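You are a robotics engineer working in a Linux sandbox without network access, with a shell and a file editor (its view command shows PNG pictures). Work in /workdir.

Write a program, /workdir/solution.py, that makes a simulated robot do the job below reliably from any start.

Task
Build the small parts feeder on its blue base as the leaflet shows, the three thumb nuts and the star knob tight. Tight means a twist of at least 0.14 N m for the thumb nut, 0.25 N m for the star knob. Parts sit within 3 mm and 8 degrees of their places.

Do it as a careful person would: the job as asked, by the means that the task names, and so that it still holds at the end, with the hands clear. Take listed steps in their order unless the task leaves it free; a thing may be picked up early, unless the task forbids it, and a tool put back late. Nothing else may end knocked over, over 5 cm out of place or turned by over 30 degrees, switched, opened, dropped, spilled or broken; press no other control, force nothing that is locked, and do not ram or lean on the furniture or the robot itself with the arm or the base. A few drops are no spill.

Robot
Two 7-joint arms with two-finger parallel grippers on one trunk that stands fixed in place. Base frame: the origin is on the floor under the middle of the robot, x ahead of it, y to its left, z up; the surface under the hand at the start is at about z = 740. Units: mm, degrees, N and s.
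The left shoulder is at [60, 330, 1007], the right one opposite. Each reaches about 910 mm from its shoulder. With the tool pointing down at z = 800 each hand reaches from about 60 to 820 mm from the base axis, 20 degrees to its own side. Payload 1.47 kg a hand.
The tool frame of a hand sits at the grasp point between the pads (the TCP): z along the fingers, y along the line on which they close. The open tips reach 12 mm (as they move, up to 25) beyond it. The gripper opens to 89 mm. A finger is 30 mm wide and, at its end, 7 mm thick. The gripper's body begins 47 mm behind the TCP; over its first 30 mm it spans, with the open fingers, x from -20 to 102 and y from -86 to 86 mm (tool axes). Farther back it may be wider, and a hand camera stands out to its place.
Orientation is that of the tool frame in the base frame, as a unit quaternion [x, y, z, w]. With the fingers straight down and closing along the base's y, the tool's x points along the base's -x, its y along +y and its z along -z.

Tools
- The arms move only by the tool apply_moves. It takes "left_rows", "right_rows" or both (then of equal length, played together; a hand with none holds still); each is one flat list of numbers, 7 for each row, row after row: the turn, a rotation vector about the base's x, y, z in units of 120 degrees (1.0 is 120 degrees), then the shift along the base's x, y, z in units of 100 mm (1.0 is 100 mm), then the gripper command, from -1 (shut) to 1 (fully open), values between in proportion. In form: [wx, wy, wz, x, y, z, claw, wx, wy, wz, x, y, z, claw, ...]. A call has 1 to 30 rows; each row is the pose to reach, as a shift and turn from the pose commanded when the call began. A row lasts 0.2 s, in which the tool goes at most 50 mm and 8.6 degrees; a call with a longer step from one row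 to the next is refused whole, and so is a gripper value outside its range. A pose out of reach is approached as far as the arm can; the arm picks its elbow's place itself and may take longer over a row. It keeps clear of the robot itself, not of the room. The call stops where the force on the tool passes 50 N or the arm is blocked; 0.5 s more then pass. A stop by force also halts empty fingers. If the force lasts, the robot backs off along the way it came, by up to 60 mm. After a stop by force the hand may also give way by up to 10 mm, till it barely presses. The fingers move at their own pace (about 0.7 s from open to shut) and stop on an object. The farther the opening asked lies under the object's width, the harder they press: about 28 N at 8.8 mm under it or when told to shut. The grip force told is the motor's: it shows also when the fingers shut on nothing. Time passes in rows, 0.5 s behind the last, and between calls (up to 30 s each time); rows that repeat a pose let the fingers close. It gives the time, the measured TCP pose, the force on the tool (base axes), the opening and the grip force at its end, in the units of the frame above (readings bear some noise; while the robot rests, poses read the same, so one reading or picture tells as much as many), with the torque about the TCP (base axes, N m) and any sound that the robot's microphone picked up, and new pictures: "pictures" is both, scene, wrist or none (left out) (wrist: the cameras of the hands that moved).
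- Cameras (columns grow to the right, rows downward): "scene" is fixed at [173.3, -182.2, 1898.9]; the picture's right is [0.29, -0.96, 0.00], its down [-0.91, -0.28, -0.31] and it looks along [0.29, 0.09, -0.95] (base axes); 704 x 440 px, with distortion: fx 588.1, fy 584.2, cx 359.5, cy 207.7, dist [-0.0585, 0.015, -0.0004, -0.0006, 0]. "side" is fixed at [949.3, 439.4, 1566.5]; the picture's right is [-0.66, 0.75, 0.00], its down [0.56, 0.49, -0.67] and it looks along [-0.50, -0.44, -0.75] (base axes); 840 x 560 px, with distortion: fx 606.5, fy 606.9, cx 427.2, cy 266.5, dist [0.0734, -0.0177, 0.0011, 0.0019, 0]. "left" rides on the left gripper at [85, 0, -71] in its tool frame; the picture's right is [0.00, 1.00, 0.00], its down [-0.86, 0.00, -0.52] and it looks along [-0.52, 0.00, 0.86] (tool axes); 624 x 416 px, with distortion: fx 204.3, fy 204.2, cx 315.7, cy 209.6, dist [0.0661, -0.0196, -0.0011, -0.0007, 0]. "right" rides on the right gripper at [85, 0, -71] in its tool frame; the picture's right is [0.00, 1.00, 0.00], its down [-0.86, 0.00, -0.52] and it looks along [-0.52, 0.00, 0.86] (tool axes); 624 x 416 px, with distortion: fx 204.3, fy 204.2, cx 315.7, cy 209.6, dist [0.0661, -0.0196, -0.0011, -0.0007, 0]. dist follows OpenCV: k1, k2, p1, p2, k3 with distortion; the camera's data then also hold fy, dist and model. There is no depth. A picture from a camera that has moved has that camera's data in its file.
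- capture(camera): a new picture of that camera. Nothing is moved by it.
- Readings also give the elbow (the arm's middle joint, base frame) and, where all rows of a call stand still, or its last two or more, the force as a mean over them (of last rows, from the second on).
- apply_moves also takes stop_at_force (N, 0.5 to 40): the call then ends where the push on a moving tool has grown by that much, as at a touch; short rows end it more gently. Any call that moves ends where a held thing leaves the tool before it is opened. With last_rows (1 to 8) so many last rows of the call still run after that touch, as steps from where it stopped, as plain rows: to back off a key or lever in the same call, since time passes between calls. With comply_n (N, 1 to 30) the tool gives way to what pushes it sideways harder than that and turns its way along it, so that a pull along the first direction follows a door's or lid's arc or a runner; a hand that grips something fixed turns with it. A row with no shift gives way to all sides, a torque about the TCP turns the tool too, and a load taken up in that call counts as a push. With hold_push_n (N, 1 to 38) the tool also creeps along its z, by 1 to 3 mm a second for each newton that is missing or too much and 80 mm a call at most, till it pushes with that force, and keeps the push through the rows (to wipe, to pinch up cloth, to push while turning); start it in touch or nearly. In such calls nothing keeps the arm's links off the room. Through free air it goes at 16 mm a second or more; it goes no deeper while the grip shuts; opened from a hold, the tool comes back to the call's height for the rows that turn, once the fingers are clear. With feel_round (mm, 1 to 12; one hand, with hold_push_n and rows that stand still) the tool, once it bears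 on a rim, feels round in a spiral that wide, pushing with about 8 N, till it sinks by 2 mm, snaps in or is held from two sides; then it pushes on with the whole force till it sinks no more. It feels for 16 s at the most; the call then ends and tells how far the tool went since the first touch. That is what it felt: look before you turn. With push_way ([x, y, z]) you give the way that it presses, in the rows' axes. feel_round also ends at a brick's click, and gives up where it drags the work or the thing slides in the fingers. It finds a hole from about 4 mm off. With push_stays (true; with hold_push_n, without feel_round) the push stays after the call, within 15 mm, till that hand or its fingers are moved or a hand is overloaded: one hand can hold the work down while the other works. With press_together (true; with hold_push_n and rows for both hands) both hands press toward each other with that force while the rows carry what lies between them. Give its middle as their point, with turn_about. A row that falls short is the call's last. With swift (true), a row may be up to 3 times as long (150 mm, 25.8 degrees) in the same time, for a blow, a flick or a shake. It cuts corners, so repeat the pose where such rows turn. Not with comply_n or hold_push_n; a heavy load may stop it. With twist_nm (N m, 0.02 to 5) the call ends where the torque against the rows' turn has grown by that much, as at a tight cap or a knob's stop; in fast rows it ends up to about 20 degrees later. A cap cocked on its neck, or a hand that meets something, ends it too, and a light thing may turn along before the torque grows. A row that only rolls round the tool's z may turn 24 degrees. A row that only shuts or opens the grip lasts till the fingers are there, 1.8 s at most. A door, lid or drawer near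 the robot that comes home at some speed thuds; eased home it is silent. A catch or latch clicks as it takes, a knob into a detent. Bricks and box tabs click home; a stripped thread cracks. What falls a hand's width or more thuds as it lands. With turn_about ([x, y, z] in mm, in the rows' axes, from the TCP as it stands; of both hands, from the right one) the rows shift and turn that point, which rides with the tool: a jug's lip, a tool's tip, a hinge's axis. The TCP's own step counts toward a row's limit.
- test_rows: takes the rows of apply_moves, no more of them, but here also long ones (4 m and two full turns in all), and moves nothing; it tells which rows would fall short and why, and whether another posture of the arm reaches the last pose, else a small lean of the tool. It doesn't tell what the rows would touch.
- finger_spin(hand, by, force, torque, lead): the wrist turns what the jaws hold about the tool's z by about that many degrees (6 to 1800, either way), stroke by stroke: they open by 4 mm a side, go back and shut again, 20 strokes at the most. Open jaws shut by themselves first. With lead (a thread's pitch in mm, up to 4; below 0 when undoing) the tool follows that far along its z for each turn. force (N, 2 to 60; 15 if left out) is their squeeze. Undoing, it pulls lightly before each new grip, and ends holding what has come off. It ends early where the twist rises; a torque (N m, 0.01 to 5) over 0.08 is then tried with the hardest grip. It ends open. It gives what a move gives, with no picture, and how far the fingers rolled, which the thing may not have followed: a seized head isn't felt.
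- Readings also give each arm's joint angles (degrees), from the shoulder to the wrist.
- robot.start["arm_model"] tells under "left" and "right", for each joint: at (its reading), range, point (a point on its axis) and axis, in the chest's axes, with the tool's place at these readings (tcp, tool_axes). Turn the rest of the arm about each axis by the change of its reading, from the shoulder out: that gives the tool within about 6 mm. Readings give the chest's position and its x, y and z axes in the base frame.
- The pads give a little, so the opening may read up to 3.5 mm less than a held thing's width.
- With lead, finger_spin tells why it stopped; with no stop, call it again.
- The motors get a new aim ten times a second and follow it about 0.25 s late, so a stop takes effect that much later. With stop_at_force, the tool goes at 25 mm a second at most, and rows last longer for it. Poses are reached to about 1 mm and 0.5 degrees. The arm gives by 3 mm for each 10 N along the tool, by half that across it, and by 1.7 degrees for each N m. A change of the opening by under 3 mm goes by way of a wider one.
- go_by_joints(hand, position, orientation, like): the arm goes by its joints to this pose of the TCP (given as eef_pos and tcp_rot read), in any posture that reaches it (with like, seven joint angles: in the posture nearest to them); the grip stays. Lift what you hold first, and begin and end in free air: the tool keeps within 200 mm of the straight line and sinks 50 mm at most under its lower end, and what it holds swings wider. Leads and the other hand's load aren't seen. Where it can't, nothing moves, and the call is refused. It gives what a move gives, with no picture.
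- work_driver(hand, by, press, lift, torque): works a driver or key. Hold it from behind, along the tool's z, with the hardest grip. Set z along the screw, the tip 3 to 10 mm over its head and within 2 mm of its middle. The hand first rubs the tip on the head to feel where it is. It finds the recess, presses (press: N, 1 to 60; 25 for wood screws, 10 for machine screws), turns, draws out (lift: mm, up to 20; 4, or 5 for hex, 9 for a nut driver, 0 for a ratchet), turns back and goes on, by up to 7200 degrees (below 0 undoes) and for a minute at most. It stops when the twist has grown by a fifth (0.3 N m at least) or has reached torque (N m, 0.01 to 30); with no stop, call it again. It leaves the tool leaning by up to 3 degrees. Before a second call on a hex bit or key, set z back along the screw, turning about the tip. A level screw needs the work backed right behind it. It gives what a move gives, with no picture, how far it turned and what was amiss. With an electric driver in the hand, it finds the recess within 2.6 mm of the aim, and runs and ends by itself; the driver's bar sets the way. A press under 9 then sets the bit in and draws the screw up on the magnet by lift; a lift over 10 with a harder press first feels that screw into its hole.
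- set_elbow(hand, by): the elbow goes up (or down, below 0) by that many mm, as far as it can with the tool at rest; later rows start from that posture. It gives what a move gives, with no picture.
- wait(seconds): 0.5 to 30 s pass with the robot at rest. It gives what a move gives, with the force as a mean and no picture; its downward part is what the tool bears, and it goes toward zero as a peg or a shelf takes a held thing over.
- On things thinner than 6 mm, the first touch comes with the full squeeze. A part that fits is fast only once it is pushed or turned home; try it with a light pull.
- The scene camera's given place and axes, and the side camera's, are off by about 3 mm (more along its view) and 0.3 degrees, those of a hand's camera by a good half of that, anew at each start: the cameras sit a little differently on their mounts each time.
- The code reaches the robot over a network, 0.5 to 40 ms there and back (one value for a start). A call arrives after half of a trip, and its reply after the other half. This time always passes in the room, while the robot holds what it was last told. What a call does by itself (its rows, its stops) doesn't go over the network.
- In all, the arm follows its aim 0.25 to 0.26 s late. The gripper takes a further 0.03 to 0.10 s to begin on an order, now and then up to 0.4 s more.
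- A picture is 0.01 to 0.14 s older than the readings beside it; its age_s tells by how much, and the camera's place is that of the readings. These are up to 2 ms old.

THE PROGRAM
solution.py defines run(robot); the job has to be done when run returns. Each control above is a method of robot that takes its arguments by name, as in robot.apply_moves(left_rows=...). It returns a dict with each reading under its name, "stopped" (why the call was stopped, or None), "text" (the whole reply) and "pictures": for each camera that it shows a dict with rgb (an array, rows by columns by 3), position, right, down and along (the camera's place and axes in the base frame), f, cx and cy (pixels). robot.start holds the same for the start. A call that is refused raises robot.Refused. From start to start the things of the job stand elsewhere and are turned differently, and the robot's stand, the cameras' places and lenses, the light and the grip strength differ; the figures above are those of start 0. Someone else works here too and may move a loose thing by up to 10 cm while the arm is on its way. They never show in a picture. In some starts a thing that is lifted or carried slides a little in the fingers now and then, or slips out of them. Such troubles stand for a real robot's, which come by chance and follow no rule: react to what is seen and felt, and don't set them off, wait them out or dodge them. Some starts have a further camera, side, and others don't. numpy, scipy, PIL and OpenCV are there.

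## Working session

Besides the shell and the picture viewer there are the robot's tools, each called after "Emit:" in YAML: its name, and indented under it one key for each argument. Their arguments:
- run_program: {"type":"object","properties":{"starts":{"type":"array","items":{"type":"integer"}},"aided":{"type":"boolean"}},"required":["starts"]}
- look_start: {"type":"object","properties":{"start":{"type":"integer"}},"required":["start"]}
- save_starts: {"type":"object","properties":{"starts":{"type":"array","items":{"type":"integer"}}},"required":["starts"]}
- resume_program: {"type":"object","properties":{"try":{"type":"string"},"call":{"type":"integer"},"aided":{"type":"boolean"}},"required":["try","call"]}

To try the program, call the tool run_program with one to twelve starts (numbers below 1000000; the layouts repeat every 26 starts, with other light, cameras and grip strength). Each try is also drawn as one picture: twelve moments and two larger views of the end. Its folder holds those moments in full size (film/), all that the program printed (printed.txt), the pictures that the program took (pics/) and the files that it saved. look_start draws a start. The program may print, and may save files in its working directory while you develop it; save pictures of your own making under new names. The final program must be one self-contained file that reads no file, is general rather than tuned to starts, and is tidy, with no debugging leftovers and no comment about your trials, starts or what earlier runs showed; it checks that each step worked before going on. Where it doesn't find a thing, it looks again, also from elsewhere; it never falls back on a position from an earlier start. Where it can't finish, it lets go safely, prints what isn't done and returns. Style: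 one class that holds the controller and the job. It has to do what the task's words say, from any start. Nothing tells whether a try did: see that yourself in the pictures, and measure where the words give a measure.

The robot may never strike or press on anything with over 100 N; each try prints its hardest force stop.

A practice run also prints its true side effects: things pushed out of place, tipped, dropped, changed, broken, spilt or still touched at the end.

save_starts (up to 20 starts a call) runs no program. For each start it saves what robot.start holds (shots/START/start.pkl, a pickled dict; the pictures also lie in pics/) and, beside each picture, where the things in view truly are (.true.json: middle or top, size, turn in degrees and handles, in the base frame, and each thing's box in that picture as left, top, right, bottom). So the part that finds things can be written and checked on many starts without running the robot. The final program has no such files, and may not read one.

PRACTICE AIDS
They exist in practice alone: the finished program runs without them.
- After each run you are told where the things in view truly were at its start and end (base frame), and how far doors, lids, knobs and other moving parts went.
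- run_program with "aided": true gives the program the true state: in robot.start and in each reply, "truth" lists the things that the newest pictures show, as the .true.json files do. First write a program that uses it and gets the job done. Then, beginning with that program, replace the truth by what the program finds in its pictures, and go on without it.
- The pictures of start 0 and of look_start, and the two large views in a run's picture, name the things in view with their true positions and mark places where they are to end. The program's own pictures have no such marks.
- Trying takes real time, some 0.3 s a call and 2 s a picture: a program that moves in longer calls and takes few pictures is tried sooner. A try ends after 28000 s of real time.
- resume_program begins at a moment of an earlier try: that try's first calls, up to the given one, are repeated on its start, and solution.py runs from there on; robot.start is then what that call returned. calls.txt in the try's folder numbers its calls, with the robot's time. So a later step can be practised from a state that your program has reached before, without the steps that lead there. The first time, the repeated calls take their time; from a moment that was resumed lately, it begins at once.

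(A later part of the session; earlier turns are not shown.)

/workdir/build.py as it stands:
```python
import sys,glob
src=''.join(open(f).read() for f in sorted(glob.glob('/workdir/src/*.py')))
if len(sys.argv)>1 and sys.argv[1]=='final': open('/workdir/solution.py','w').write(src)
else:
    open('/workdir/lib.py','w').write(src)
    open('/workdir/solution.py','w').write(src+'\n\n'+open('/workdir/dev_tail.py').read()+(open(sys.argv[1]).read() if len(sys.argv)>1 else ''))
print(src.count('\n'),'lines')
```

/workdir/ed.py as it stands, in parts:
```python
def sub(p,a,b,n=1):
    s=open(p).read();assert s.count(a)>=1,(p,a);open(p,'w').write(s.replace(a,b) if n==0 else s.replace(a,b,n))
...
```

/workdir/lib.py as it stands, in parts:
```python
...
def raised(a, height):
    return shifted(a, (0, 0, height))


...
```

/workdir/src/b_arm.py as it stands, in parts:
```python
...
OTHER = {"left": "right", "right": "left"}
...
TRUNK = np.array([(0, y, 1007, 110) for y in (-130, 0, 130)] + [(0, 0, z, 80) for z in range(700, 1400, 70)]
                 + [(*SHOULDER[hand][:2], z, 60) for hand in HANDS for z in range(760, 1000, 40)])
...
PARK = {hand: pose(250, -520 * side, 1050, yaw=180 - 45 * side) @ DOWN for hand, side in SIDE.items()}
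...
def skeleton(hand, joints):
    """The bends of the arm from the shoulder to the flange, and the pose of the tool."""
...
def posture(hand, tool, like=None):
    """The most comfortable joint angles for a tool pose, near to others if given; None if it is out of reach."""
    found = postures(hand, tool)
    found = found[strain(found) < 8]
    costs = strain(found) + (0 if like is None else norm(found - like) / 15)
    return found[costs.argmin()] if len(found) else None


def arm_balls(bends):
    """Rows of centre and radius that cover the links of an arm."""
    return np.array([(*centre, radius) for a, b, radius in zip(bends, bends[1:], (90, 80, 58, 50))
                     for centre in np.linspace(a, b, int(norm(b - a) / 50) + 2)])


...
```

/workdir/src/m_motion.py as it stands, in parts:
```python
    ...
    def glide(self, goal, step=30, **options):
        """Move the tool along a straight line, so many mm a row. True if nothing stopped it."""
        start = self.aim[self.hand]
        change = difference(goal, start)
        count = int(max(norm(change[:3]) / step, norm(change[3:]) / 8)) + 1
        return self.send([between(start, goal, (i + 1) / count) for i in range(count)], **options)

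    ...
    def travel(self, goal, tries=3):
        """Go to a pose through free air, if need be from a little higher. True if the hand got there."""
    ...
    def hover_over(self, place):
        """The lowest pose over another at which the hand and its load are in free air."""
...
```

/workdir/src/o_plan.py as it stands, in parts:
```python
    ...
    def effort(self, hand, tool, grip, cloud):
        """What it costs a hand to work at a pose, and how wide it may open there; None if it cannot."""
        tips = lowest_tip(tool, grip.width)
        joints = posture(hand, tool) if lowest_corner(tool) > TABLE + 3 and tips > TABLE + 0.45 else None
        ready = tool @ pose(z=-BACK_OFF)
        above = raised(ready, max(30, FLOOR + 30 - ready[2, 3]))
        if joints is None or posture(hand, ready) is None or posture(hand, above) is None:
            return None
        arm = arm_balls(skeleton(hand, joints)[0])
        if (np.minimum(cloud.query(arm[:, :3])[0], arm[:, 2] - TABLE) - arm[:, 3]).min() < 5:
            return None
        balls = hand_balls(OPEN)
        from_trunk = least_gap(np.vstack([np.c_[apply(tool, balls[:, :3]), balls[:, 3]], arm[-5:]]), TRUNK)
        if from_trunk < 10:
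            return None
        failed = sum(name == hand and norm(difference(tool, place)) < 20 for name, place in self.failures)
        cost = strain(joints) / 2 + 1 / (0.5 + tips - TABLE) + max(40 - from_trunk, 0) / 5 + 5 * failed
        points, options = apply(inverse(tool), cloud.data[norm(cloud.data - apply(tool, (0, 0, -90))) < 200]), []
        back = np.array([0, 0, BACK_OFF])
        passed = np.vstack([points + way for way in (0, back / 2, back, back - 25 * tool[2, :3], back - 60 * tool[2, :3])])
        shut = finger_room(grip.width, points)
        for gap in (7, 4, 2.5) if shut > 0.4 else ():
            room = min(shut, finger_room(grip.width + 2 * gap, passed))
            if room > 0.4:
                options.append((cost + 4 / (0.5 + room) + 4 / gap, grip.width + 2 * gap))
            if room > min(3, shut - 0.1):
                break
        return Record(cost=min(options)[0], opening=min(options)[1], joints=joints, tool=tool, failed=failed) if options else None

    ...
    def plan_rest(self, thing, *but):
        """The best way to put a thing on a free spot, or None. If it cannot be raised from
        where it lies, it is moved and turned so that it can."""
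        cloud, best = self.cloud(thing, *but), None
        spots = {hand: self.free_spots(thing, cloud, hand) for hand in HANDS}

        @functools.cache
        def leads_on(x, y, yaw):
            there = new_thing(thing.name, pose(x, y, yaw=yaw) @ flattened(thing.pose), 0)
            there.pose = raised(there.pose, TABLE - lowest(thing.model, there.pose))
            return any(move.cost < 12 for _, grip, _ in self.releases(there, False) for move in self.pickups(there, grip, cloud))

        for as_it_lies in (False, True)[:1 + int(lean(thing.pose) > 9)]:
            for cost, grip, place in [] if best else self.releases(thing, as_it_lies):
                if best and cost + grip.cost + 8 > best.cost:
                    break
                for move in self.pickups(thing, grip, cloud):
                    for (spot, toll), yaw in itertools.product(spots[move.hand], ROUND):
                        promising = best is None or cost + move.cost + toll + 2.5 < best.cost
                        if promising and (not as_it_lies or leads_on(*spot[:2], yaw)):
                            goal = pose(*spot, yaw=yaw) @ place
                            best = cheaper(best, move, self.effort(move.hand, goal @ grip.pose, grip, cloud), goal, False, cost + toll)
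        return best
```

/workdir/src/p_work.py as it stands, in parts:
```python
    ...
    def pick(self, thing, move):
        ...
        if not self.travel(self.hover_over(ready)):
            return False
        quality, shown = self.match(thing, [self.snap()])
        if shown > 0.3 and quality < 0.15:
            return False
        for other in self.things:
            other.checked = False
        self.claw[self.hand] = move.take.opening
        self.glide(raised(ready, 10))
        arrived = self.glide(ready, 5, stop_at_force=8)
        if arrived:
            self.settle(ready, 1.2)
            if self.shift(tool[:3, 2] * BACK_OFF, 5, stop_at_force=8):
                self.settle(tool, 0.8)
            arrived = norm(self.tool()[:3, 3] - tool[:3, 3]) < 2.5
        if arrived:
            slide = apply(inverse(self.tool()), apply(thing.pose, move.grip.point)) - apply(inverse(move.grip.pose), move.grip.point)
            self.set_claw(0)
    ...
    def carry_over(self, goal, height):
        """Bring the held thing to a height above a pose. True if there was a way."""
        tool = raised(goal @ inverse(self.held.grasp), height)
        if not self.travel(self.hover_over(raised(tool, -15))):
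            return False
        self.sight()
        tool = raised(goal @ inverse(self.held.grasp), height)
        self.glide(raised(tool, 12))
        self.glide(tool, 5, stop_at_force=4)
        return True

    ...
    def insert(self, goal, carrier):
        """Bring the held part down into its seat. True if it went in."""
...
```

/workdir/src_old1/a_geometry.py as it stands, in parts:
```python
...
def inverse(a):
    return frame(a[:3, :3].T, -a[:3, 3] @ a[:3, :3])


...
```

```bash
cd /workdir; cat src/e_job.py src/n_look.py
```

```text
# ---------------------------------------------------------------- grips and steps

QUARTERS = range(0, 360, 90)
PITCHES = range(-180, 180, 15)


def pinch(point, width, yaw, depth, pitch=0, shift=0, cost=0, fits=False, roll=0):
    """A tool pose in a part's frame. The pads close on a point, with the tips so deep beyond it and their
    middle shifted aside. Only a grip that fits is used to put the part into the feeder."""
    tool = pose(*point, yaw=yaw, roll=roll) @ pose(pitch=pitch) @ DOWN @ pose(x=shift, z=depth - tip_depth(width))
    return Record(pose=tool, point=np.array(point, float), width=width, yaw=yaw, fits=fits, cost=cost + (shift / 10) ** 2)


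def from_above(point, width, yaws, depths, shifts=(0,), cost=0, pitches=(0, -12, 12, -25, 25)):
    return [pinch(point, width, yaw, depth, pitch, shift, cost + 0.5 * (depths[0] - depth) + abs(pitch) / 4, True)
            for yaw in yaws for depth in depths for shift in shifts for pitch in pitches]


def from_all_sides(point, width, yaws, depths=(9, 6, 4), cost=0):
    return [pinch(point, width, yaw, depth, pitch, shift, cost + 0.4 * (depths[0] - depth))
            for yaw in yaws for depth in depths for pitch in PITCHES for shift in (0, -6, 6, -11, 11)]


def when_lying(point, width, yaws, roll=0):
    """Shallow grips for drawing a lying part out of a tight place; rolled by 90 degrees, they close on its ends."""
    return [pinch(point, width, yaw, depth, pitch, shift, 3 - 0.4 * depth, roll=roll)
            for yaw in yaws for depth in (5, 2, -0.5) for pitch in PITCHES[::2] for shift in (0, -6, 6, -11, 11)]


def by_a_corner(point, width):
    """Slanted grips for a thin part that lies close under something; a corner of each pad takes hold."""
    return [pinch(point, width, yaw, 0.4, pitch, np.sign(pitch) * (PAD - 0.5), abs(pitch) / 15)
            for yaw in range(0, 360, 15) for pitch in (-52, -45, -37, -30, -15, 15, 30, 45)]


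def by_the_rim(radius, height, wall, bearings, depths):
    return [grip for angle in bearings for grip in from_above(
        turn(2, angle) @ (radius, 0, height), wall, (angle + 90, angle - 90), depths)]


def tool_grips(reach, height):
    """Grips for a track tool whose arm ends so far from its body's middle, at that height."""
    return (from_above((0, 0, 28), 18, (0,), (8, 4.5), (4.5, 8)) + from_above((0, 0, 28), 18, (180,), (8, 4.5), (-4.5, -8))
            + from_all_sides((0, 0, 24), 18, (0, 180)) + from_all_sides(((reach - 9) / 2, 0, height), reach + 9, (90, 270), cost=1)
            + when_lying((0, 0, 17), 34, (0, 180), 90) + when_lying((0, 0, 4), 18, (90, 270)))


def part(grips, entry, sure, short=0, push=0, leans=(0,), **thread):
    """How a part is handled. Entry is the height above its seat at which it meets its counterpart, and
    short the height at which a thread or the fingers stop it. Sure is the match that confirms it in close
    pictures, push the force that seats it, and leans are those at which it may be let go on the table."""
    return Record(grips=grips, entry=entry, sure=sure, short=short, push=push, leans=leans, thread=thread)


PARTS = {
    "feeder base": part([], entry=0, sure=0.6),
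    "magnet coil": part(
        from_above((0, 0, 60), 20, (0, 180), (5.5, 2)) + from_above((0, 0, 60), 26.6, (90, 270), (5.5, 2), cost=1)
        + from_all_sides((0, 0, 11), 35.4, (0, 180)) + from_all_sides((0, 0, 11), 43.4, (90, 270)),
        entry=10, sure=0.5, push=10),
    "spring pack": part(
        from_above((7.2, 0, 63), 22, (0, 180), (9, 5), (0, -6, 6)) + from_above((7.2, 0, 63), 20, (90, 270), (6,), cost=1)
        + from_all_sides((7.2, 0, 63), 22, (0, 180)) + from_all_sides((7.2, 0, 63), 20, (90, 270))
        + when_lying((0, 0, 8), 33, (90, 270)) + when_lying((7.2, 0, 63), 20, (90, 270)),
        entry=10, sure=0.25, push=10),
    "drive plate": part(
        from_above((0, 0, 22), 41.5, ROUND, (9, 7)) + from_all_sides((0, 0, 22), 41.5, ROUND, (6,)),
        entry=19, sure=1.1, push=10),
    "thumb nut": part(
        from_above((0, 0, 9), 19, ROUND, (3, 1.5), pitches=(0,)) + from_all_sides((0, 0, 9), 19, ROUND, (6, 4))
        + when_lying((0, 0, 7.4), 14.7, (0, 180), 90) + when_lying((0, 0, 9), 19, QUARTERS),
        entry=12, sure=0.75, short=8, leans=(0, 15, 90, 105), tight=0.14, squeeze=10),
    "drive cover": part(by_the_rim(80.7, 79, 3.5, ROUND, (8,)), entry=10, sure=0.7, short=7),
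    "feeder bowl": part(by_the_rim(80, 29, 4, (*range(60, 160, 20), 207, 270, 335), (15, 11, 7, 1)), entry=4.5, sure=0.9),
    "centre cone": part(
        from_above((0, 0, 5), 54, ROUND, (3, 0)) + from_all_sides((0, 0, 6.5), 54, ROUND, (7, 3)),
        entry=37, sure=0.9, push=6, leans=(0, 15, 90, 105)),
    "clamp washer": part(
        from_above((0, 0, 1.5), 27.8, ROUND, (4.5, 1), (0, -6, 6)) + by_a_corner((0, 0, 1.5), 27.8),
        entry=19, sure=0.4, short=4),
    "star knob": part(
        from_above((0, 0, 23), 37.8, range(0, 360, 60), (8,), pitches=(0,)) + from_all_sides((0, 0, 23), 37.8, range(0, 360, 60)),
        entry=16, sure=0.35, short=12.5, leans=(0, 90, 105), tight=0.25, squeeze=4.5),
    "light gate": part(tool_grips(34.2, 25), entry=16, sure=0.6, push=15),
    "air jet": part(tool_grips(25.5, 26), entry=16, sure=0.6, push=15),
    "track wiper": part(tool_grips(27, 22), entry=16, sure=0.6, push=15),
}
# The leaflet's steps: each part, the thing that carries it, and its seat in that thing's frame.
STEPS = [Record(name=name, carrier=carrier, seat=seat) for name, carrier, seats in (
    ("magnet coil", "feeder base", [pose(z=24)]),
    ("spring pack", "feeder base", [raised(pocket, 24) for pocket in POCKETS]),
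    ("drive plate", "feeder base", [pose(z=94)]),
    ("thumb nut", "drive plate", [raised(pocket @ STUD, 7) for pocket in POCKETS]),
    ("drive cover", "feeder base", [pose(z=24)]),
    ("feeder bowl", "drive plate", [pose(z=34)]),
    ("centre cone", "feeder bowl", [pose(z=4)]),
    ("clamp washer", "feeder bowl", [pose(z=22)]),
    ("star knob", "feeder bowl", [pose(z=25)]),
    *((name, "feeder bowl", [raised(LUGS[name], 24) @ pose(yaw=180)]) for name in LUGS)) for seat in seats]
SEARCH_ORDER = ["drive cover", "feeder bowl", "drive plate", "holders", "magnet coil", "spring pack", "light gate",
                "track wiper", "air jet", "thumb nut", "centre cone", "star knob", "clamp washer"]
WASHER_POST = pose(z=16)


def facing_out(x, y, z, tilt=0):
    """A tool pose with the camera on the far side, the fingers tilted away from the robot."""
    return pose(x, y, z, pitch=-tilt) @ pose(yaw=180) @ DOWN


def new_thing(name, place, quality):
    """A thing in the room. Its pose is stale while it is lost; it is checked if it has had a close look
    since anything was last picked up; its step is set once it is built in."""
    return Record(name=name, model=SHAPES[name], pose=place, quality=quality, lost=False, checked=False,
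                  step=None, grip=None, taken=None, grasp=None)


def alike(model, place):
    """The poses in which a model looks as it does at a pose."""
    return [place @ pose(yaw=angle) for angle in range(0, 360, model.period or 30)]


def nearest_alike(model, place, other):
    """Of all poses in which a model looks as it does at a pose, the one nearest to another."""
    yaw = bearing(place[:3, :2].T @ other[:3, 0])
    return place @ pose(yaw=round(yaw / model.period) * model.period if model.period else yaw)


def grounded(model, place):
    """A pose set down on the table or a holder, if it is within a picture's error of that."""
    gaps = TABLE + np.array([0, 8, 16]) - lowest(model, place)
    return raised(place, gaps[np.abs(gaps) < 2.5].sum())


def squared(model, place):
    """A pose that looks the same, with a round thing's y axis level."""
    return place @ pose(yaw=bearing(place[2, :2])) if model.period == 0 and 9 < lean(place) < 171 else place


def flattened(place):
    """A pose at the origin, turned the shortest way until one of its axes is plumb."""
    axis = place[:3, np.abs(place[2, :3]).argmax()]
    return frame(swing(axis, (0, 0, np.sign(axis[2]))) @ place[:3, :3], (0, 0, 0))


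def workable(tool):
    """Whether the fingers point downward and close along a nearly level line."""
    return tool[2, 2] < -0.17 and abs(tool[2, 1]) < 0.6


def cheaper(best, pickup, leave, goal, fits, extra=0):
    """The better of a move and a new one, which takes a thing by that pickup and leaves it at the goal."""
    if leave is None:
        return best
    cost = pickup.cost + leave.cost + extra + np.abs(leave.joints - pickup.take.joints).max() / 150
    return best if best and best.cost <= cost else Record(**{**vars(pickup), "cost": cost}, leave=leave, goal=goal, fits=fits)


def vantages(hand, point, reach):
    """Tool poses whose camera has a point well in its picture from about so far off, and a cost for each."""
    outward = bearing(point - SHOULDER[hand])
    rotations = [(turn(2, outward) @ turn(1, -tilt) @ turn(2, yaw) @ DOWN[:3, :3], tilt)
                 for tilt in (0, 20, 40) for yaw in range(0, 360, 45)]
    ways = [turn(2, outward + angle) @ turn(1, slant)[:, 2] for slant in (15, 30, 45) for angle in ROUND]
    return [(frame(rotation, point + way * reach * far - rotation @ HAND_CAMERA[:3, 3]), tilt / 30 + 4 * (far - 1))
            for rotation, tilt in rotations for way in ways for far in (1, 1.25, 1.6, 2.1)
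            if way @ rotation @ HAND_CAMERA[:3, 2] < -0.85]


class FeederBuilder:
    """Looks, plans and moves; build() does the job."""

    def __init__(self, robot):
        self.robot, self.reading = robot, dict(robot.start)
        self.aim = {hand: self.tool(hand) for hand in HANDS}
        self.claw = dict.fromkeys(HANDS, OPEN)
        self.mounts = {camera: np.eye(4) for camera in robot.start["pictures"]}
        self.tints = {}
        self.things, self.failures = [], []
        self.base = self.held = None
        self.hand = HANDS[0]
        self.area, self.shaken = BENCH, False

    # ------------------------------------------------------------ looking

    def picture(self, camera):
        """A raw view, with the solids of the robot that may cover parts of it."""
        view = bare_view(camera, self.robot.capture(camera=camera)["pictures"][camera])
        if camera in HANDS:
            view.given = shifted(view.given, self.tool(camera)[:3, 3] - (view.given @ inverse(HAND_CAMERA))[:3, 3])
        view.pose, view.covers = view.given @ self.mounts[camera], []
        for hand in HANDS:
            view.covers += moved(gripper(round(self.opening(hand)))[:10 if hand == camera else None], self.tool(hand))
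            bends = skeleton(hand, self.joints(hand))[0]
            view.covers += [ring(0, 85, (-50, norm(b - a) + 50), "white", frame(swing((0, 0, 1), b - a), a))
                            for a, b in zip(bends, bends[1:]) if hand != camera]
        return view

    def snap(self):
        """A view from the working hand, once it rests and, if it is empty, has opened."""
        self.set_claw(self.claw[self.hand] if self.held else OPEN)
        return develop(self.picture(self.hand), self.tints[self.hand])

    def sweep(self, places):
        """Raw views from places given for the left hand; the right one takes their mirror images."""
        views = []
        for hand in (self.hand, OTHER[self.hand]):
            self.use(hand)
            for x, y, tilt in places:
                for z in range(945, 1100, 50):
                    place = facing_out(x, -SIDE[hand] * y, z, tilt)
                    joints = posture(hand, place)
                    if joints is not None and self.room(joints, self.load_balls(), self.cloud()) > 25 and self.travel(place):
                        self.stay()
                        views.append(self.picture(hand))
                        break
        self.park()
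        return views + [self.picture(camera) for camera in self.mounts if camera not in HANDS]

    def overview(self, aside=0):
        """New views of the whole table."""
        near, far = self.area[0, 0] + 130 + aside, min(self.area[0, 0] + 330 + aside, 690)
        views = self.sweep([(near, 400 - aside, 0), (far, 400 - aside, 22), (far, 130 - aside, 22), (near, 130 - aside, 0)])
        return [develop(view, self.tints[view.camera]) for view in views]

    def look_at(self, thing, count):
        """Close views of a thing from directions well apart."""
        point, points = apply(thing.pose, thing.model.centre), apply(thing.pose, surface_points(thing.model, 24))
        balls, cloud, blockers, views = np.vstack([hand_balls(OPEN), self.load_balls()]), self.cloud(), self.solids(thing), []
        places, costs = map(np.array, zip(*vantages(self.hand, point, max(105 + thing.model.radius, FLOOR + 105 - point[2]))))
        eyes = (places @ HAND_CAMERA)[:, :3, 3]
        for _ in range(count):
            here, options = self.aim[self.hand], []
            guesses = costs + norm(places[:, :3, 3] - here[:3, 3]) / 300 + angle_between(places[:, :3, 0], here[:3, 0]) / 70
            for view in views:
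                guesses += np.maximum(55 - angle_between(eyes - point, view.pose[:3, 3] - point), 0) / 8
            for index in np.argsort(guesses):
                joints = posture(self.hand, places[index])
                if joints is not None and self.room(joints, balls, cloud) > 18:
                    covered = hidden(blockers + moved(gripper(OPEN)[:10], places[index]), points, eyes[index]).mean()
                    options.append((guesses[index] + 5 * covered + strain(joints) / 3 + np.abs(joints - self.joints()).max() / 120, index))
                if len(options) == 30:
                    break
            if any(self.travel(places[index], 1 + rank // 2) for rank, (_, index) in enumerate(sorted(options)[:4])):
                views.append(self.snap())
        return views

    def spot(self, name, views, area, count=1, heights=(0,)):
        """New things of one kind that the views may show, the likeliest first."""
        model, others, found, things = SHAPES[name], self.solids(), [], []
        for spot in likely_spots(model, views, area, others, count + 9, heights):
            found.append(find_at(model, spot, views, others))
            things = []
            for place, quality in sorted(found, key=lambda pair: -pair[1]):
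                if all(norm(apply(place, model.centre) - apply(other.pose, model.centre)) > 0.6 * model.radius for other in things):
                    things.append(new_thing(name, grounded(model, place), quality))
            if len(found) > count and sum(thing.quality > 0.95 for thing in things) >= count:
                break
        return things

    def calibrate(self, views):
        """Correct the mounts of the hands' cameras, and the place of the base, by views of it from all round."""
        close = []
        for hand in (self.hand, OTHER[self.hand]):
            self.use(hand)
            target = apply(self.base.pose, (0, 0, 34))
            outward = pose(yaw=bearing(target - SHOULDER[hand]))
            for yaw, tilt, reach in ((-130, 0, 230), (-45, -15, 200), (45, -15, 230), (130, 0, 200)):
                for extra, farther in itertools.product((0, -15, -30), (0, 40)):
                    turned = outward @ pose(pitch=extra) @ pose(yaw=180 + yaw) @ pose(pitch=tilt) @ DOWN
                    place = shifted(turned, target - apply(turned @ HAND_CAMERA, (0, 0, reach + farther)))
                    joints = posture(hand, place)
                    if joints is not None and self.room(joints, self.load_balls(), self.cloud()) > 5 and self.travel(place):
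                        close.append(self.snap())
                        break
        model = self.base.model
        starts = spread_over(self.base.pose[None, :3, :3], np.zeros(3),
                             grid_over(self.base.pose[:2, 3] + [(-20, -20), (20, 20)], 2, TABLE).reshape(-1, 3))
        start = starts[rate(model, starts, close, 2).argmax()].astype(float)
        self.base.pose = refine(model, start, close, (4, 3, 2, 1.5, 1, 0.7, 0.7), (20, 20, 0.1, 0.2, 0.2, 20), mounts=self.mounts)
        fixed = [view for view in views if view.camera not in HANDS]
        refine(model, self.base.pose, fixed, (12, 8, 5, 3, 2, 1), (0.01,) * 6, mounts=self.mounts)
        for view in views:
            view.pose = view.given @ self.mounts[view.camera]
        return close

    def survey(self):
        """Find the table, the base, the fixtures and all parts."""
        self.use(OTHER[self.hand])
        views = self.sweep([(340, 400, 0), (400, 130, 15)])
        self.tints = {camera: np.median([table_colour(view) for view in views if view.camera == camera], 0) for camera in self.mounts}
        views = [develop(view, self.tints[view.camera]) for view in views]
        self.area = table_span(views)
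        for name in ("feeder base", "leaflet"):
            self.things += self.spot(name, views, self.area)[:1]
        self.base = self.things[0]
        views = self.calibrate(views) + self.overview()
        self.area = table_span(views)
        self.things[1:] = []
        self.things += self.spot("leaflet", views, self.area)[:1]
        doubtful = []
        for name in SEARCH_ORDER:
            count, area, heights = max(1, sum(step.name == name for step in STEPS)), self.area, (0,)
            if name == "clamp washer":
                area, heights = (self.named("holders")[0].pose @ WASHER_POST)[:2, 3] + [(-8, -8), (8, 8)], (16,)
            found = self.spot(name, views, area, count, heights)
            found += [new_thing(name, self.base.pose, 0) for _ in range(count + 1)]
            self.things += found[:count]
            doubtful += [thing for thing in found[:count] if name in PARTS
                         and thing.quality < max(PARTS[name].sure, found[count].quality + 0.25)]
        for thing in doubtful:
            thing.lost = True

    def named(self, name):
        return [thing for thing in self.things if thing.name == name]

    def match(self, thing, views, *more):
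        """How well views agree with a thing's pose, and how much of it they show past the other things and more solids."""
        total, shown = judge(thing.model, thing.pose, views, self.solids(thing) + list(more), 0.8)
        return total / (shown + 0.1), shown

    def gone(self, thing, views, *more):
        quality, shown = self.match(thing, views, *more)
        return shown > 0.6 and quality < 0.1

    def audit(self, views, point):
        """Mark the loose parts round a point as lost that the views show to be gone from their places."""
        for thing in self.loose():
            if not (thing.lost or thing.checked) and norm(thing.pose[:3, 3] - point) < 150 + thing.model.radius:
                thing.lost = self.gone(thing, views)

    def lose(self, thing, place):
        """Note that a thing has fallen from a pose, and where it would land."""
        points, others = surface_points(thing.model, 200), self.solids(thing)
        while lowest(thing.model, place) > TABLE + 2 and (distance(others, apply(place, points)) < 0).mean() < 0.02:
            place = raised(place, -3)
        thing.pose, thing.lost = place, True
        self.shaken |= norm(place[:2, 3] - self.base.pose[:2, 3]) < 130 + thing.model.radius

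    def inspect(self, thing):
        """Look closely at a thing and correct its pose, or mark it as lost. Gives the views."""
        model, views = thing.model, self.look_at(thing, 2 + (thing.lost or lean(thing.pose) > 9 or thing.name == "thumb nut"))
        place, thing.quality = find_at(model, apply(thing.pose, anchor_of(model)), views, self.solids(thing), thing.pose)
        thing.lost, thing.checked = thing.quality < PARTS[thing.name].sure, True
        if not thing.lost and thing is self.base:
            self.move_feeder(grounded(model, place) @ inverse(thing.pose))
        elif not thing.lost:
            thing.pose = squared(model, grounded(model, place))
        return views

    def locate(self, thing):
        """Make sure of a loose thing's pose; where it is gone, search near by and then everywhere. One that
        stays hidden is kept clear of where it was last, and is looked for again when it is needed."""
        last, views = thing.pose, self.inspect(thing)
        self.audit(views, last[:3, 3])
        for aside in (None, 0, 60, -40):
            if not thing.lost:
                return
            area = np.clip(last[:2, 3] + [(-160, -160), (160, 160)], *self.area) if aside is None else self.area
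            views = views if aside is None else self.overview(aside)
            for guess in self.spot(thing.name, views, area, 1, self.levels(area)):
                if thing.lost and guess.quality > PARTS[thing.name].sure / 3:
                    change = guess.pose @ inverse(thing.pose)
                    for moving in self.feeder() if thing is self.base else [thing]:
                        moving.pose = change @ moving.pose
                    self.use(self.nearest_hand(thing.pose))
                    self.inspect(thing)
        if thing.lost and thing.name in (self.base.name, self.open_steps()[0].name):
            raise RuntimeError(f"the {thing.name} is not to be found")
        if thing.lost:
            thing.pose, thing.lost = last, False

    def levels(self, area):
        """The heights above the table at which a loose thing may rest in an area."""
        tops = {"feeder base": 34, "drive plate": 7, "feeder bowl": 4}
        return [0] + [thing.pose[2, 3] + tops[thing.name] - TABLE for thing in self.feeder()
                      if thing.name in tops and norm(np.clip(thing.pose[:2, 3], *area) - thing.pose[:2, 3]) < 80]

    def feeder(self):
        return [self.base] + [thing for thing in self.things if thing.step]

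    def track(self, carrier, views, *more):
        """Correct the place of the whole feeder by views of one of its large parts."""
        place = refine(carrier.model, carrier.pose, views, (2.5, 1.5, 1, 0.7), (0.7, 0.7, 0.02, 0.02, 0.02, 0.5),
                       self.solids(carrier) + list(more))
        self.move_feeder(place @ inverse(carrier.pose))

    def move_feeder(self, change):
        for thing in self.feeder():
            thing.pose = change @ thing.pose

    def nearest_hand(self, place):
        return min(HANDS, key=lambda hand: norm(place[:3, 3] - SHOULDER[hand]) - 60 * (hand == self.hand))
```

```bash
cd /workdir; cat src/b_arm.py; cat dev_tail.py; cat ed.py
```

```text
# ---------------------------------------------------------------- the arms

TABLE = 740
FLOOR = TABLE + 92
HANDS = ("left", "right")
SIDE = {"left": -1, "right": 1}
OTHER = {"left": "right", "right": "left"}
SHOULDER = {hand: np.array([60, -330 * side, 1007]) for hand, side in SIDE.items()}
TRUNK = np.array([(0, y, 1007, 110) for y in (-130, 0, 130)] + [(0, 0, z, 80) for z in range(700, 1400, 70)]
                 + [(*SHOULDER[hand][:2], z, 60) for hand in HANDS for z in range(760, 1000, 40)])
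LIMITS = np.array([(-175, 175), (-116, 118), (-175, 175), (-3, 181), (-175, 175), (-95, 178), (-175, 175)])
UPPER_ARM, FOREARM, WRIST = np.array([(52.5, 0, 293), (-77.5, 0, 342.5), (-76, 0, 246.8)])
HAND_CAMERA = pose(85.1, 0, -70.5, pitch=-31.14) @ pose(yaw=90)
OPEN = 89
PAD = 16
BACK_OFF = 18
PARK = {hand: pose(250, -520 * side, 1050, yaw=180 - 45 * side) @ DOWN for hand, side in SIDE.items()}


def tip_depth(opening):
    """How far the fingertips reach beyond the TCP."""
    return np.sqrt(55 ** 2 - (opening / 2 - 8.7) ** 2) - 29.7


@functools.lru_cache
def gripper(opening):
    """The boxes of the hand in its tool frame: pairs for the fingers, then the body, the wrist, the camera and a plug."""
    tip, half = tip_depth(opening), opening / 2
    parts = [(PAD, (half, half + 7), (tip - 42, tip)), (8, (half, half + 12), (tip - 42, tip - 16)),
             (14, (half, half + 33), (tip - 68, tip - 42)), (22, (0, 58 + 0.31 * opening), (-90, -47))]
    return ([box(x, side * np.array(y), z, "black") for x, y, z in parts for side in (-1, 1)]
            + [box(28, 55, (-110, -75), "white"), box(38, 53, (-160, -110), "white"),
               box(44, 44, (-290, -160), "white"), box((68, 104), 22, (-105, -57), "black"),
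               box((30, 88), 15, (-138, -92), "black"), box((-56, -20), 20, (-126, -79), "black")])


HAND_CORNERS = np.vstack([line for s in gripper(45)[4:] for line in outline(s)])


def finger_room(opening, points):
    """The least distance of the hand from points in its tool frame, up to 10 mm."""
    x, y, z = np.abs(points[:, 0]), np.abs(points[:, 1]), points[:, 2]
    points = points[(y < opening / 2 + 20) & (x < 26) & (z < 35) | (y < 95) & (x < 114) & (z < -10) & ((x < 32) | (z < -47))]
    centres, halves = (np.array(part)[..., None] for part in zip(*((s.place[:3, 3], s.size) for s in gripper(opening))))
    over = np.abs(points.T - centres) - halves
    return (np.sqrt((np.maximum(over, 0) ** 2).sum(1)) + np.minimum(over.max(1), 0)).min(initial=10)


def lowest_corner(tool):
    """The height of the hand's lowest point behind the fingers."""
    return (HAND_CORNERS @ tool[2, :3]).min() + tool[2, 3]


def lowest_tip(tool, width):
    """The height of the fingers' lowest point as they close on a width."""
    return tool[2, 3] + tool[2, 2] * tip_depth(width) - PAD * abs(tool[2, 0]) - (width / 2 + 12) * abs(tool[2, 1])


def skeleton(hand, joints):
    """The bends of the arm from the shoulder to the flange, and the pose of the tool."""
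    q = np.asarray(joints) * ([SIDE[hand], 1] * 4)[:7]
    upper = turn(2, q[0]) @ turn(1, q[1]) @ turn(2, q[2])
    fore = upper @ turn(1, q[3])
    last = fore @ turn(2, q[4]) @ turn(1, q[5])
    links = [SHOULDER[hand], upper @ UPPER_ARM, fore @ FOREARM, last @ (WRIST * (1, 0, 0)), last @ (0, 0, 97)]
    bends = np.cumsum(links, 0)
    return bends, frame(last @ turn(2, q[6] + 180), bends[2] + last @ WRIST)


def postures(hand, tool):
    """Joint angles that give a tool pose: up to four for each angle of the last joint."""
    def angle(y, x):
        return np.degrees(np.arctan2(y, x))

    side = SIDE[hand]
    roll = np.tile(np.arange(-171.0, 172, 3), 2)
    branch = np.repeat([1, -1], len(roll) // 2)
    last = tool[:3, :3] @ turn(2, -180 - side * roll)
    reach = tool[:3, 3] - last @ WRIST - SHOULDER[hand]
    way, axis = unit(reach), last[:, :, 1]
    along = (axis * way).sum(1)
    across = axis - way * along[:, None]
    upper, fore = norm(UPPER_ARM), norm(FOREARM)
    with np.errstate(invalid="ignore", divide="ignore"):
        bend = 22.91 + np.degrees(np.arccos((norm(reach) ** 2 - upper ** 2 - fore ** 2) / (2 * upper * fore)))
        span = UPPER_ARM + turn(1, bend) @ FOREARM
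        slope = angle(span[:, 0], span[:, 2])
        cosine = -along / norm(across) / np.tan(np.radians(bend - slope))
        plane = unit(across) * cosine[:, None] + np.cross(way, unit(across)) * (branch * np.sqrt(1 - cosine ** 2))[:, None]
    a = np.stack([plane, np.cross(way, plane), way], 2) @ turn(1, -slope)
    b = (a @ turn(1, bend)).transpose(0, 2, 1) @ last
    q = np.c_[side * angle(a[:, 1, 2], a[:, 0, 2]), angle(norm(a[:, :2, 2]), a[:, 2, 2]),
              side * angle(a[:, 2, 1], -a[:, 2, 0]), bend, side * angle(-b[:, 0, 1], b[:, 1, 1]),
              angle(-b[:, 2, 0], b[:, 2, 2]), roll]
    q = np.vstack([q, wrap(q * (1, -1, 1, 1, 1, 1, 1) + (180, 0, 180, 0, 0, 0, 0))])
    return q[((q > LIMITS[:, 0] + 3) & (q < LIMITS[:, 1] - 3)).all(1)]


def strain(joints):
    """How awkward postures are: elbow off the top, joints near their stops, a stretched or crossed arm."""
    q = np.asarray(joints).T
    room = np.minimum(joints - LIMITS[:, 0], LIMITS[:, 1] - joints)
    return ((q[2] / 50) ** 2 + (q[4] / 120) ** 2 + (np.maximum(25 - room, 0) ** 2).sum(-1) / 100
            + (np.maximum(25 - np.abs(q[5]), 0) / 12) ** 2 + (np.maximum(55 - q[3], 0) / 12) ** 2
            + (np.maximum(q[0] - 62, 0) / 6) ** 2 + (np.maximum(-q[0] - 80, 0) / 15) ** 2
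            + (np.maximum(q[3] - 150, 0) / 10) ** 2 + (np.maximum(np.abs(q[4]) - 95, 0) / 15) ** 2)


def posture(hand, tool, like=None):
    """The most comfortable joint angles for a tool pose, near to others if given; None if it is out of reach."""
    found = postures(hand, tool)
    found = found[strain(found) < 8]
    costs = strain(found) + (0 if like is None else norm(found - like) / 15)
    return found[costs.argmin()] if len(found) else None


def arm_balls(bends):
    """Rows of centre and radius that cover the links of an arm."""
    return np.array([(*centre, radius) for a, b, radius in zip(bends, bends[1:], (90, 80, 58, 50))
                     for centre in np.linspace(a, b, int(norm(b - a) / 50) + 2)])


def hand_balls(opening):
    """Rows of centre and radius that cover the hand, in its tool frame."""
    tip, half = tip_depth(opening), opening / 2
    pairs = [(-8, half + 4, tip - 9, 13), (8, half + 4, tip - 9, 13), (0, half + 6, tip - 30, 20),
             (0, half + 17, tip - 55, 25), (0, half / 2 + 35, -70, 32), (0, 22, -80, 38), (0, 18, -130, 48)]
    return np.array([(x, side * y, z, r) for x, y, z, r in pairs for side in (-1, 1)]
                    + [(86, 0, -80, 33), (58, 0, -115, 30), (-38, 0, -103, 32)])


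def least_gap(balls, others):
    return (norm(balls[:, None, :3] - others[:, :3]) - balls[:, 3:] - others[:, 3]).min()


def between(a, b, share):
    """The pose a share of the way from a to b, along a straight line and the shortest turn."""
    step = difference(b, a) * share
    return frame(twist(step)[:3, :3] @ a[:3, :3], a[:3, 3] + step[:3])
# ---- development recorder
import re, pickle, time, traceback, copy, os
LIMIT = 2700
np.set_printoptions(suppress=True, precision=2, linewidth=200)
LOG = []; TRACE = []; CUR = {}
def say(*a):
    b = CUR.get('b'); t = b.reading['t'] if b else 0
    TRACE.append(f"{t:7.1f} #{len(LOG)} " + ' '.join(str(x) for x in a)); flush()
def flush():
    open('trace.txt', 'w').write('\n'.join(TRACE) + '\n')
def brief(T): return f"[{T[0,3]:.1f} {T[1,3]:.1f} {T[2,3]:.1f} y{bearing(T[:,0]):.1f} t{lean(T):.1f}]"
def state(b):
    return dict(things=[{k: (next((i for i, x in enumerate(STEPS) if x is v), None) if k == 'step' else v) for k, v in vars(t).items() if k != 'model'} for t in b.things], mounts=dict(b.mounts), tints=dict(b.tints), hand=b.hand,
                held=next((i for i, t in enumerate(b.things) if t is b.held), None), area=b.area, failures=list(b.failures), aim=dict(b.aim), claw=dict(b.claw),
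                reading={k: v for k, v in b.reading.items() if k not in ('pictures', 'arm_model', 'truth')})
class Rec:
    def __init__(s, r): s.r = r; s.start = r.start; s.Refused = r.Refused; s.truth = {}
    def __getattr__(s, n):
        def f(**k):
            if CUR['b'].reading['t'] > LIMIT or os.path.exists('/workdir/STOP'): raise KeyError('dev limit')
            try: r = getattr(s.r, n)(**k)
            except s.Refused as e:
                say('REFUSED', n, e); raise
            e = dict(n=n, k=k, r={a: v for a, v in r.items() if a != 'pictures'})
            if n == 'capture':
                p = dict(r['pictures'][k['camera']]); p['png'] = cv2.imencode('.png', p.pop('rgb'))[1]; e['pic'] = p; e['state'] = state(CUR['b'])
                s.last = r.get('truth') or []
            LOG.append(n)
            with open('log.pkl', 'ab') as fh: pickle.dump(e, fh)
            opts = ' '.join(f'{a}={v}' for a, v in k.items() if a in ('stop_at_force', 'hold_push_n', 'comply_n', 'twist_nm'))
            if n != 'capture':
                b = CUR['b']; h = b.hand; s.now = r.get('truth') or []
                sound = [l for l in r['text'].split('\n') if 'sound' in l or 'heard' in l or 'rolled' in l or 'stops so far' in l]
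                if r.get('stopped') or 'twist_nm' in k or 'hold_push_n' in k or 'thud' in r['text'] or 'click' in r['text'] or 'crack' in r['text']:
                    why = re.sub(r'; the commanded.*|in row|the force on the tool|\(.*? hand\)| as was asked', '', str(r.get('stopped') or ''))
                    say('  ', n[:6], opts, r[h + '_eef_pos'], 'F', r[h + '_wrist_force'], 'o', r[h + '_opening'], (f"T{r[h + '_ft_torque'][2]} g{r[h + '_grip_force']} j{r[h + '_joint angles'][6]} {near(r, h)}" if 'twist_nm' in k else ''), why, ' '.join(sound), inhand(b, r))
            return r
        return f
def near(r, h):
    L = r.get('truth') or []
    if not L: return ''
    x = min(L, key=lambda x: norm(np.array(r[h + '_eef_pos']) - x['centre']) + 99 * (x['name'].split()[-1] not in ('nut', 'knob')))
    return f"{x['centre']} y{x['yaw']} base{[(t['centre'][:2], t['yaw']) for t in L if t['name'].endswith('base')]}"
def inhand(b, r):
    t = b.held; L = [x for x in r.get('truth') or [] if t and x['name'].endswith(t.name)]
    if not L: return ''
    h = b.hand; P = frame(Rotation.from_quat(r[h + '_tcp_rot']).as_matrix(), r[h + '_eef_pos']) @ t.grasp
    c = apply(P, t.model.centre); x = min(L, key=lambda x: norm(c - x['centre']))
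    return f"held d{(c - x['centre']).round(1)} t{lean(P):.0f}/{x['tilt']}"
def vs_truth(t):
    L = [x for x in getattr(CUR['b'].robot, 'last', []) if x['name'].endswith(t.name)]
    if not L: return ''
    c = apply(t.pose, t.model.centre); x = min(L, key=lambda x: norm(c - x['centre']))
    return f"truth d{(c - x['centre']).round(1)} y{x['yaw']} t{x['tilt']}"
def hook(name, after):
    f = getattr(FeederBuilder, name, None)
    if f is None: return
    def g(self, *a, **k):
        c = time.process_time(); CUR['grasp'] = self.held and self.held.grasp; r = f(self, *a, **k)
        try: m = after(self, r, *a)
        except Exception as e: m = 'HOOK ' + repr(e)
        if m is not None: say(name, m, f'({time.process_time() - c:.1f}s)')
        return r
    setattr(FeederBuilder, name, g)
def mv(m): return 'None' if not m else f"{m.hand} c{m.cost:.1f} w{m.grip.width} take{brief(m.take.tool)} o{m.take.opening:.0f} leave{brief(m.leave.tool)} o{m.leave.opening:.0f} goal{brief(m.goal)}"
hook('spot', lambda b, r, n, *a: n + ' ' + '; '.join(f'q{t.quality:.2f}{brief(t.pose)}' for t in r))
hook('calibrate', lambda b, r, *a: f"{len(r)} views base{brief(b.base.pose)} " + ' '.join(f'{c}{difference(m, np.eye(4)).round(2)}' for c, m in b.mounts.items()))
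hook('inspect', lambda b, r, t, *a: f'{t.name} {b.hand} {len(r)}v q{t.quality:.2f}{"LOST" * int(t.lost)}{brief(t.pose)} {vs_truth(t)}')
hook('audit', lambda b, r, *a: ' '.join(t.name for t in b.things if t.lost) or None)
hook('plan', lambda b, r, t, *a: f'{t.name} {"FIT" if r and r.fits else "REST"} {mv(r)}')
hook('pick', lambda b, r, t, *a: f"{t.name} {r} o{b.opening():.1f} g{b.reading[b.hand + '_grip_force']} F{b.reading[b.hand + '_wrist_force']} {inhand(b, b.reading)}")
hook('sight', lambda b, r, *a: f"{difference(b.held.grasp @ pose(*b.held.grip.point), CUR['grasp'] @ pose(*b.held.grip.point)).round(1)} o{b.opening():.1f} {inhand(b, b.reading)}")
hook('travel', lambda b, r, g, *a: None if r else 'FAILED ' + brief(g))
hook('insert', lambda b, r, g, c: f"{r} at{difference(b.tool() @ b.held.grasp, g).round(1)} {inhand(b, b.reading)}")
hook('lose', lambda b, r, t, *a: t.name + brief(t.pose))
hook('tighten', lambda b, r, *a: str(r))
hook('free_roll', lambda b, r, *a: str(r))
hook('set_down', lambda b, r, *a: str(r))
hook('gone', lambda b, r, t, *a: t.name if r else None)
hook('seated', lambda b, r, t, st: None if norm(CUR['off'][:2]) > 60 else f"{t.name} {r} q{t.quality:.2f} off{CUR['off'].round(1)} {vs_truth(t)}" + ' ====' * r)
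_seated = FeederBuilder.seated
def seated(b, t, st):
    CUR['off'] = difference(t.pose, nearest_alike(t.model, b.named(st.carrier)[0].pose @ st.seat, t.pose)); return _seated(b, t, st)
FeederBuilder.seated = seated
def run(robot):
    b = CUR['b'] = FeederBuilder(Rec(robot))
    try: b.build()
    except Exception: say(traceback.format_exc()); print(traceback.format_exc()[-300:])
    say('END'); flush(); import resource; print('t', b.reading['t'], 'cpu', round(time.process_time()), 'MB', resource.getrusage(0).ru_maxrss // 1024)
def sub(p,a,b,n=1):
    s=open(p).read();assert s.count(a)>=1,(p,a);open(p,'w').write(s.replace(a,b) if n==0 else s.replace(a,b,n))
def between(p,a,b,new):
    s=open(p).read();i=s.index(a);j=s.index(b,i) if b else len(s);open(p,'w').write(s[:i]+new+s[j:])
```

```bash
cd /workdir; cp -r src src_old7; cat > /tmp/e1.py <<'EOF'
import sys; sys.path.insert(0,'/workdir')
from ed import *
p='src/p_work.py'
sub(p,"        self.glide(raised(ready, 10))\n","")
sub(p,"""        tool = raised(goal @ inverse(self.held.grasp), height)
        self.glide(raised(tool, 12))
        self.glide(tool, 5, stop_at_force=4)
""","""        self.glide(raised(goal @ inverse(self.held.grasp), height), 5, stop_at_force=4)
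""")
sub(p,"""        tool = raised(goal @ inverse(self.held.grasp), height)
        if not self.travel(self.hover_over(raised(tool, -15))):
""","""        if not self.travel(self.hover_over(raised(goal @ inverse(self.held.grasp), height - 15))):
""")
p='src/b_arm.py'
sub(p,'''def hand_balls(opening):''','''@functools.cache
def body_balls(hand):
    """Rows of centre and radius that cover the trunk and the parked arm while a hand works."""
    other = OTHER[hand]
    return np.vstack([TRUNK, arm_balls(skeleton(other, posture(other, PARK[other]))[0])])


def hand_balls(opening):''')
sub('src/o_plan.py',"arm[-5:]]), TRUNK)","arm[-5:]]), body_balls(hand))")
EOF
python3 /tmp/e1.py; python3 build.py; export OMP_NUM_THREADS=1 OPENBLAS_NUM_THREADS=1; (python3 mock.py 26 27 40 > o1.txt 2>&1 &  python3 mock.py 43 45 49 > o2.txt 2>&1; wait); tail -n 12 o1.txt o2.txt
```

```text
2053 lines
==> o1.txt <==
26 t 1089 calls 693 cpu 41 rests 8 failed 0 open 0
27 t 830 calls 548 cpu 29 rests 2 failed 0 open 0
40 t 949 calls 627 cpu 42 rests 6 failed 1 open 0

==> o2.txt <==
43 t 1007 calls 653 cpu 38 rests 6 failed 0 open 0
45 t 909 calls 596 cpu 33 rests 4 failed 0 open 0
49 t 1044 calls 690 cpu 42 rests 7 failed 0 open 0
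```

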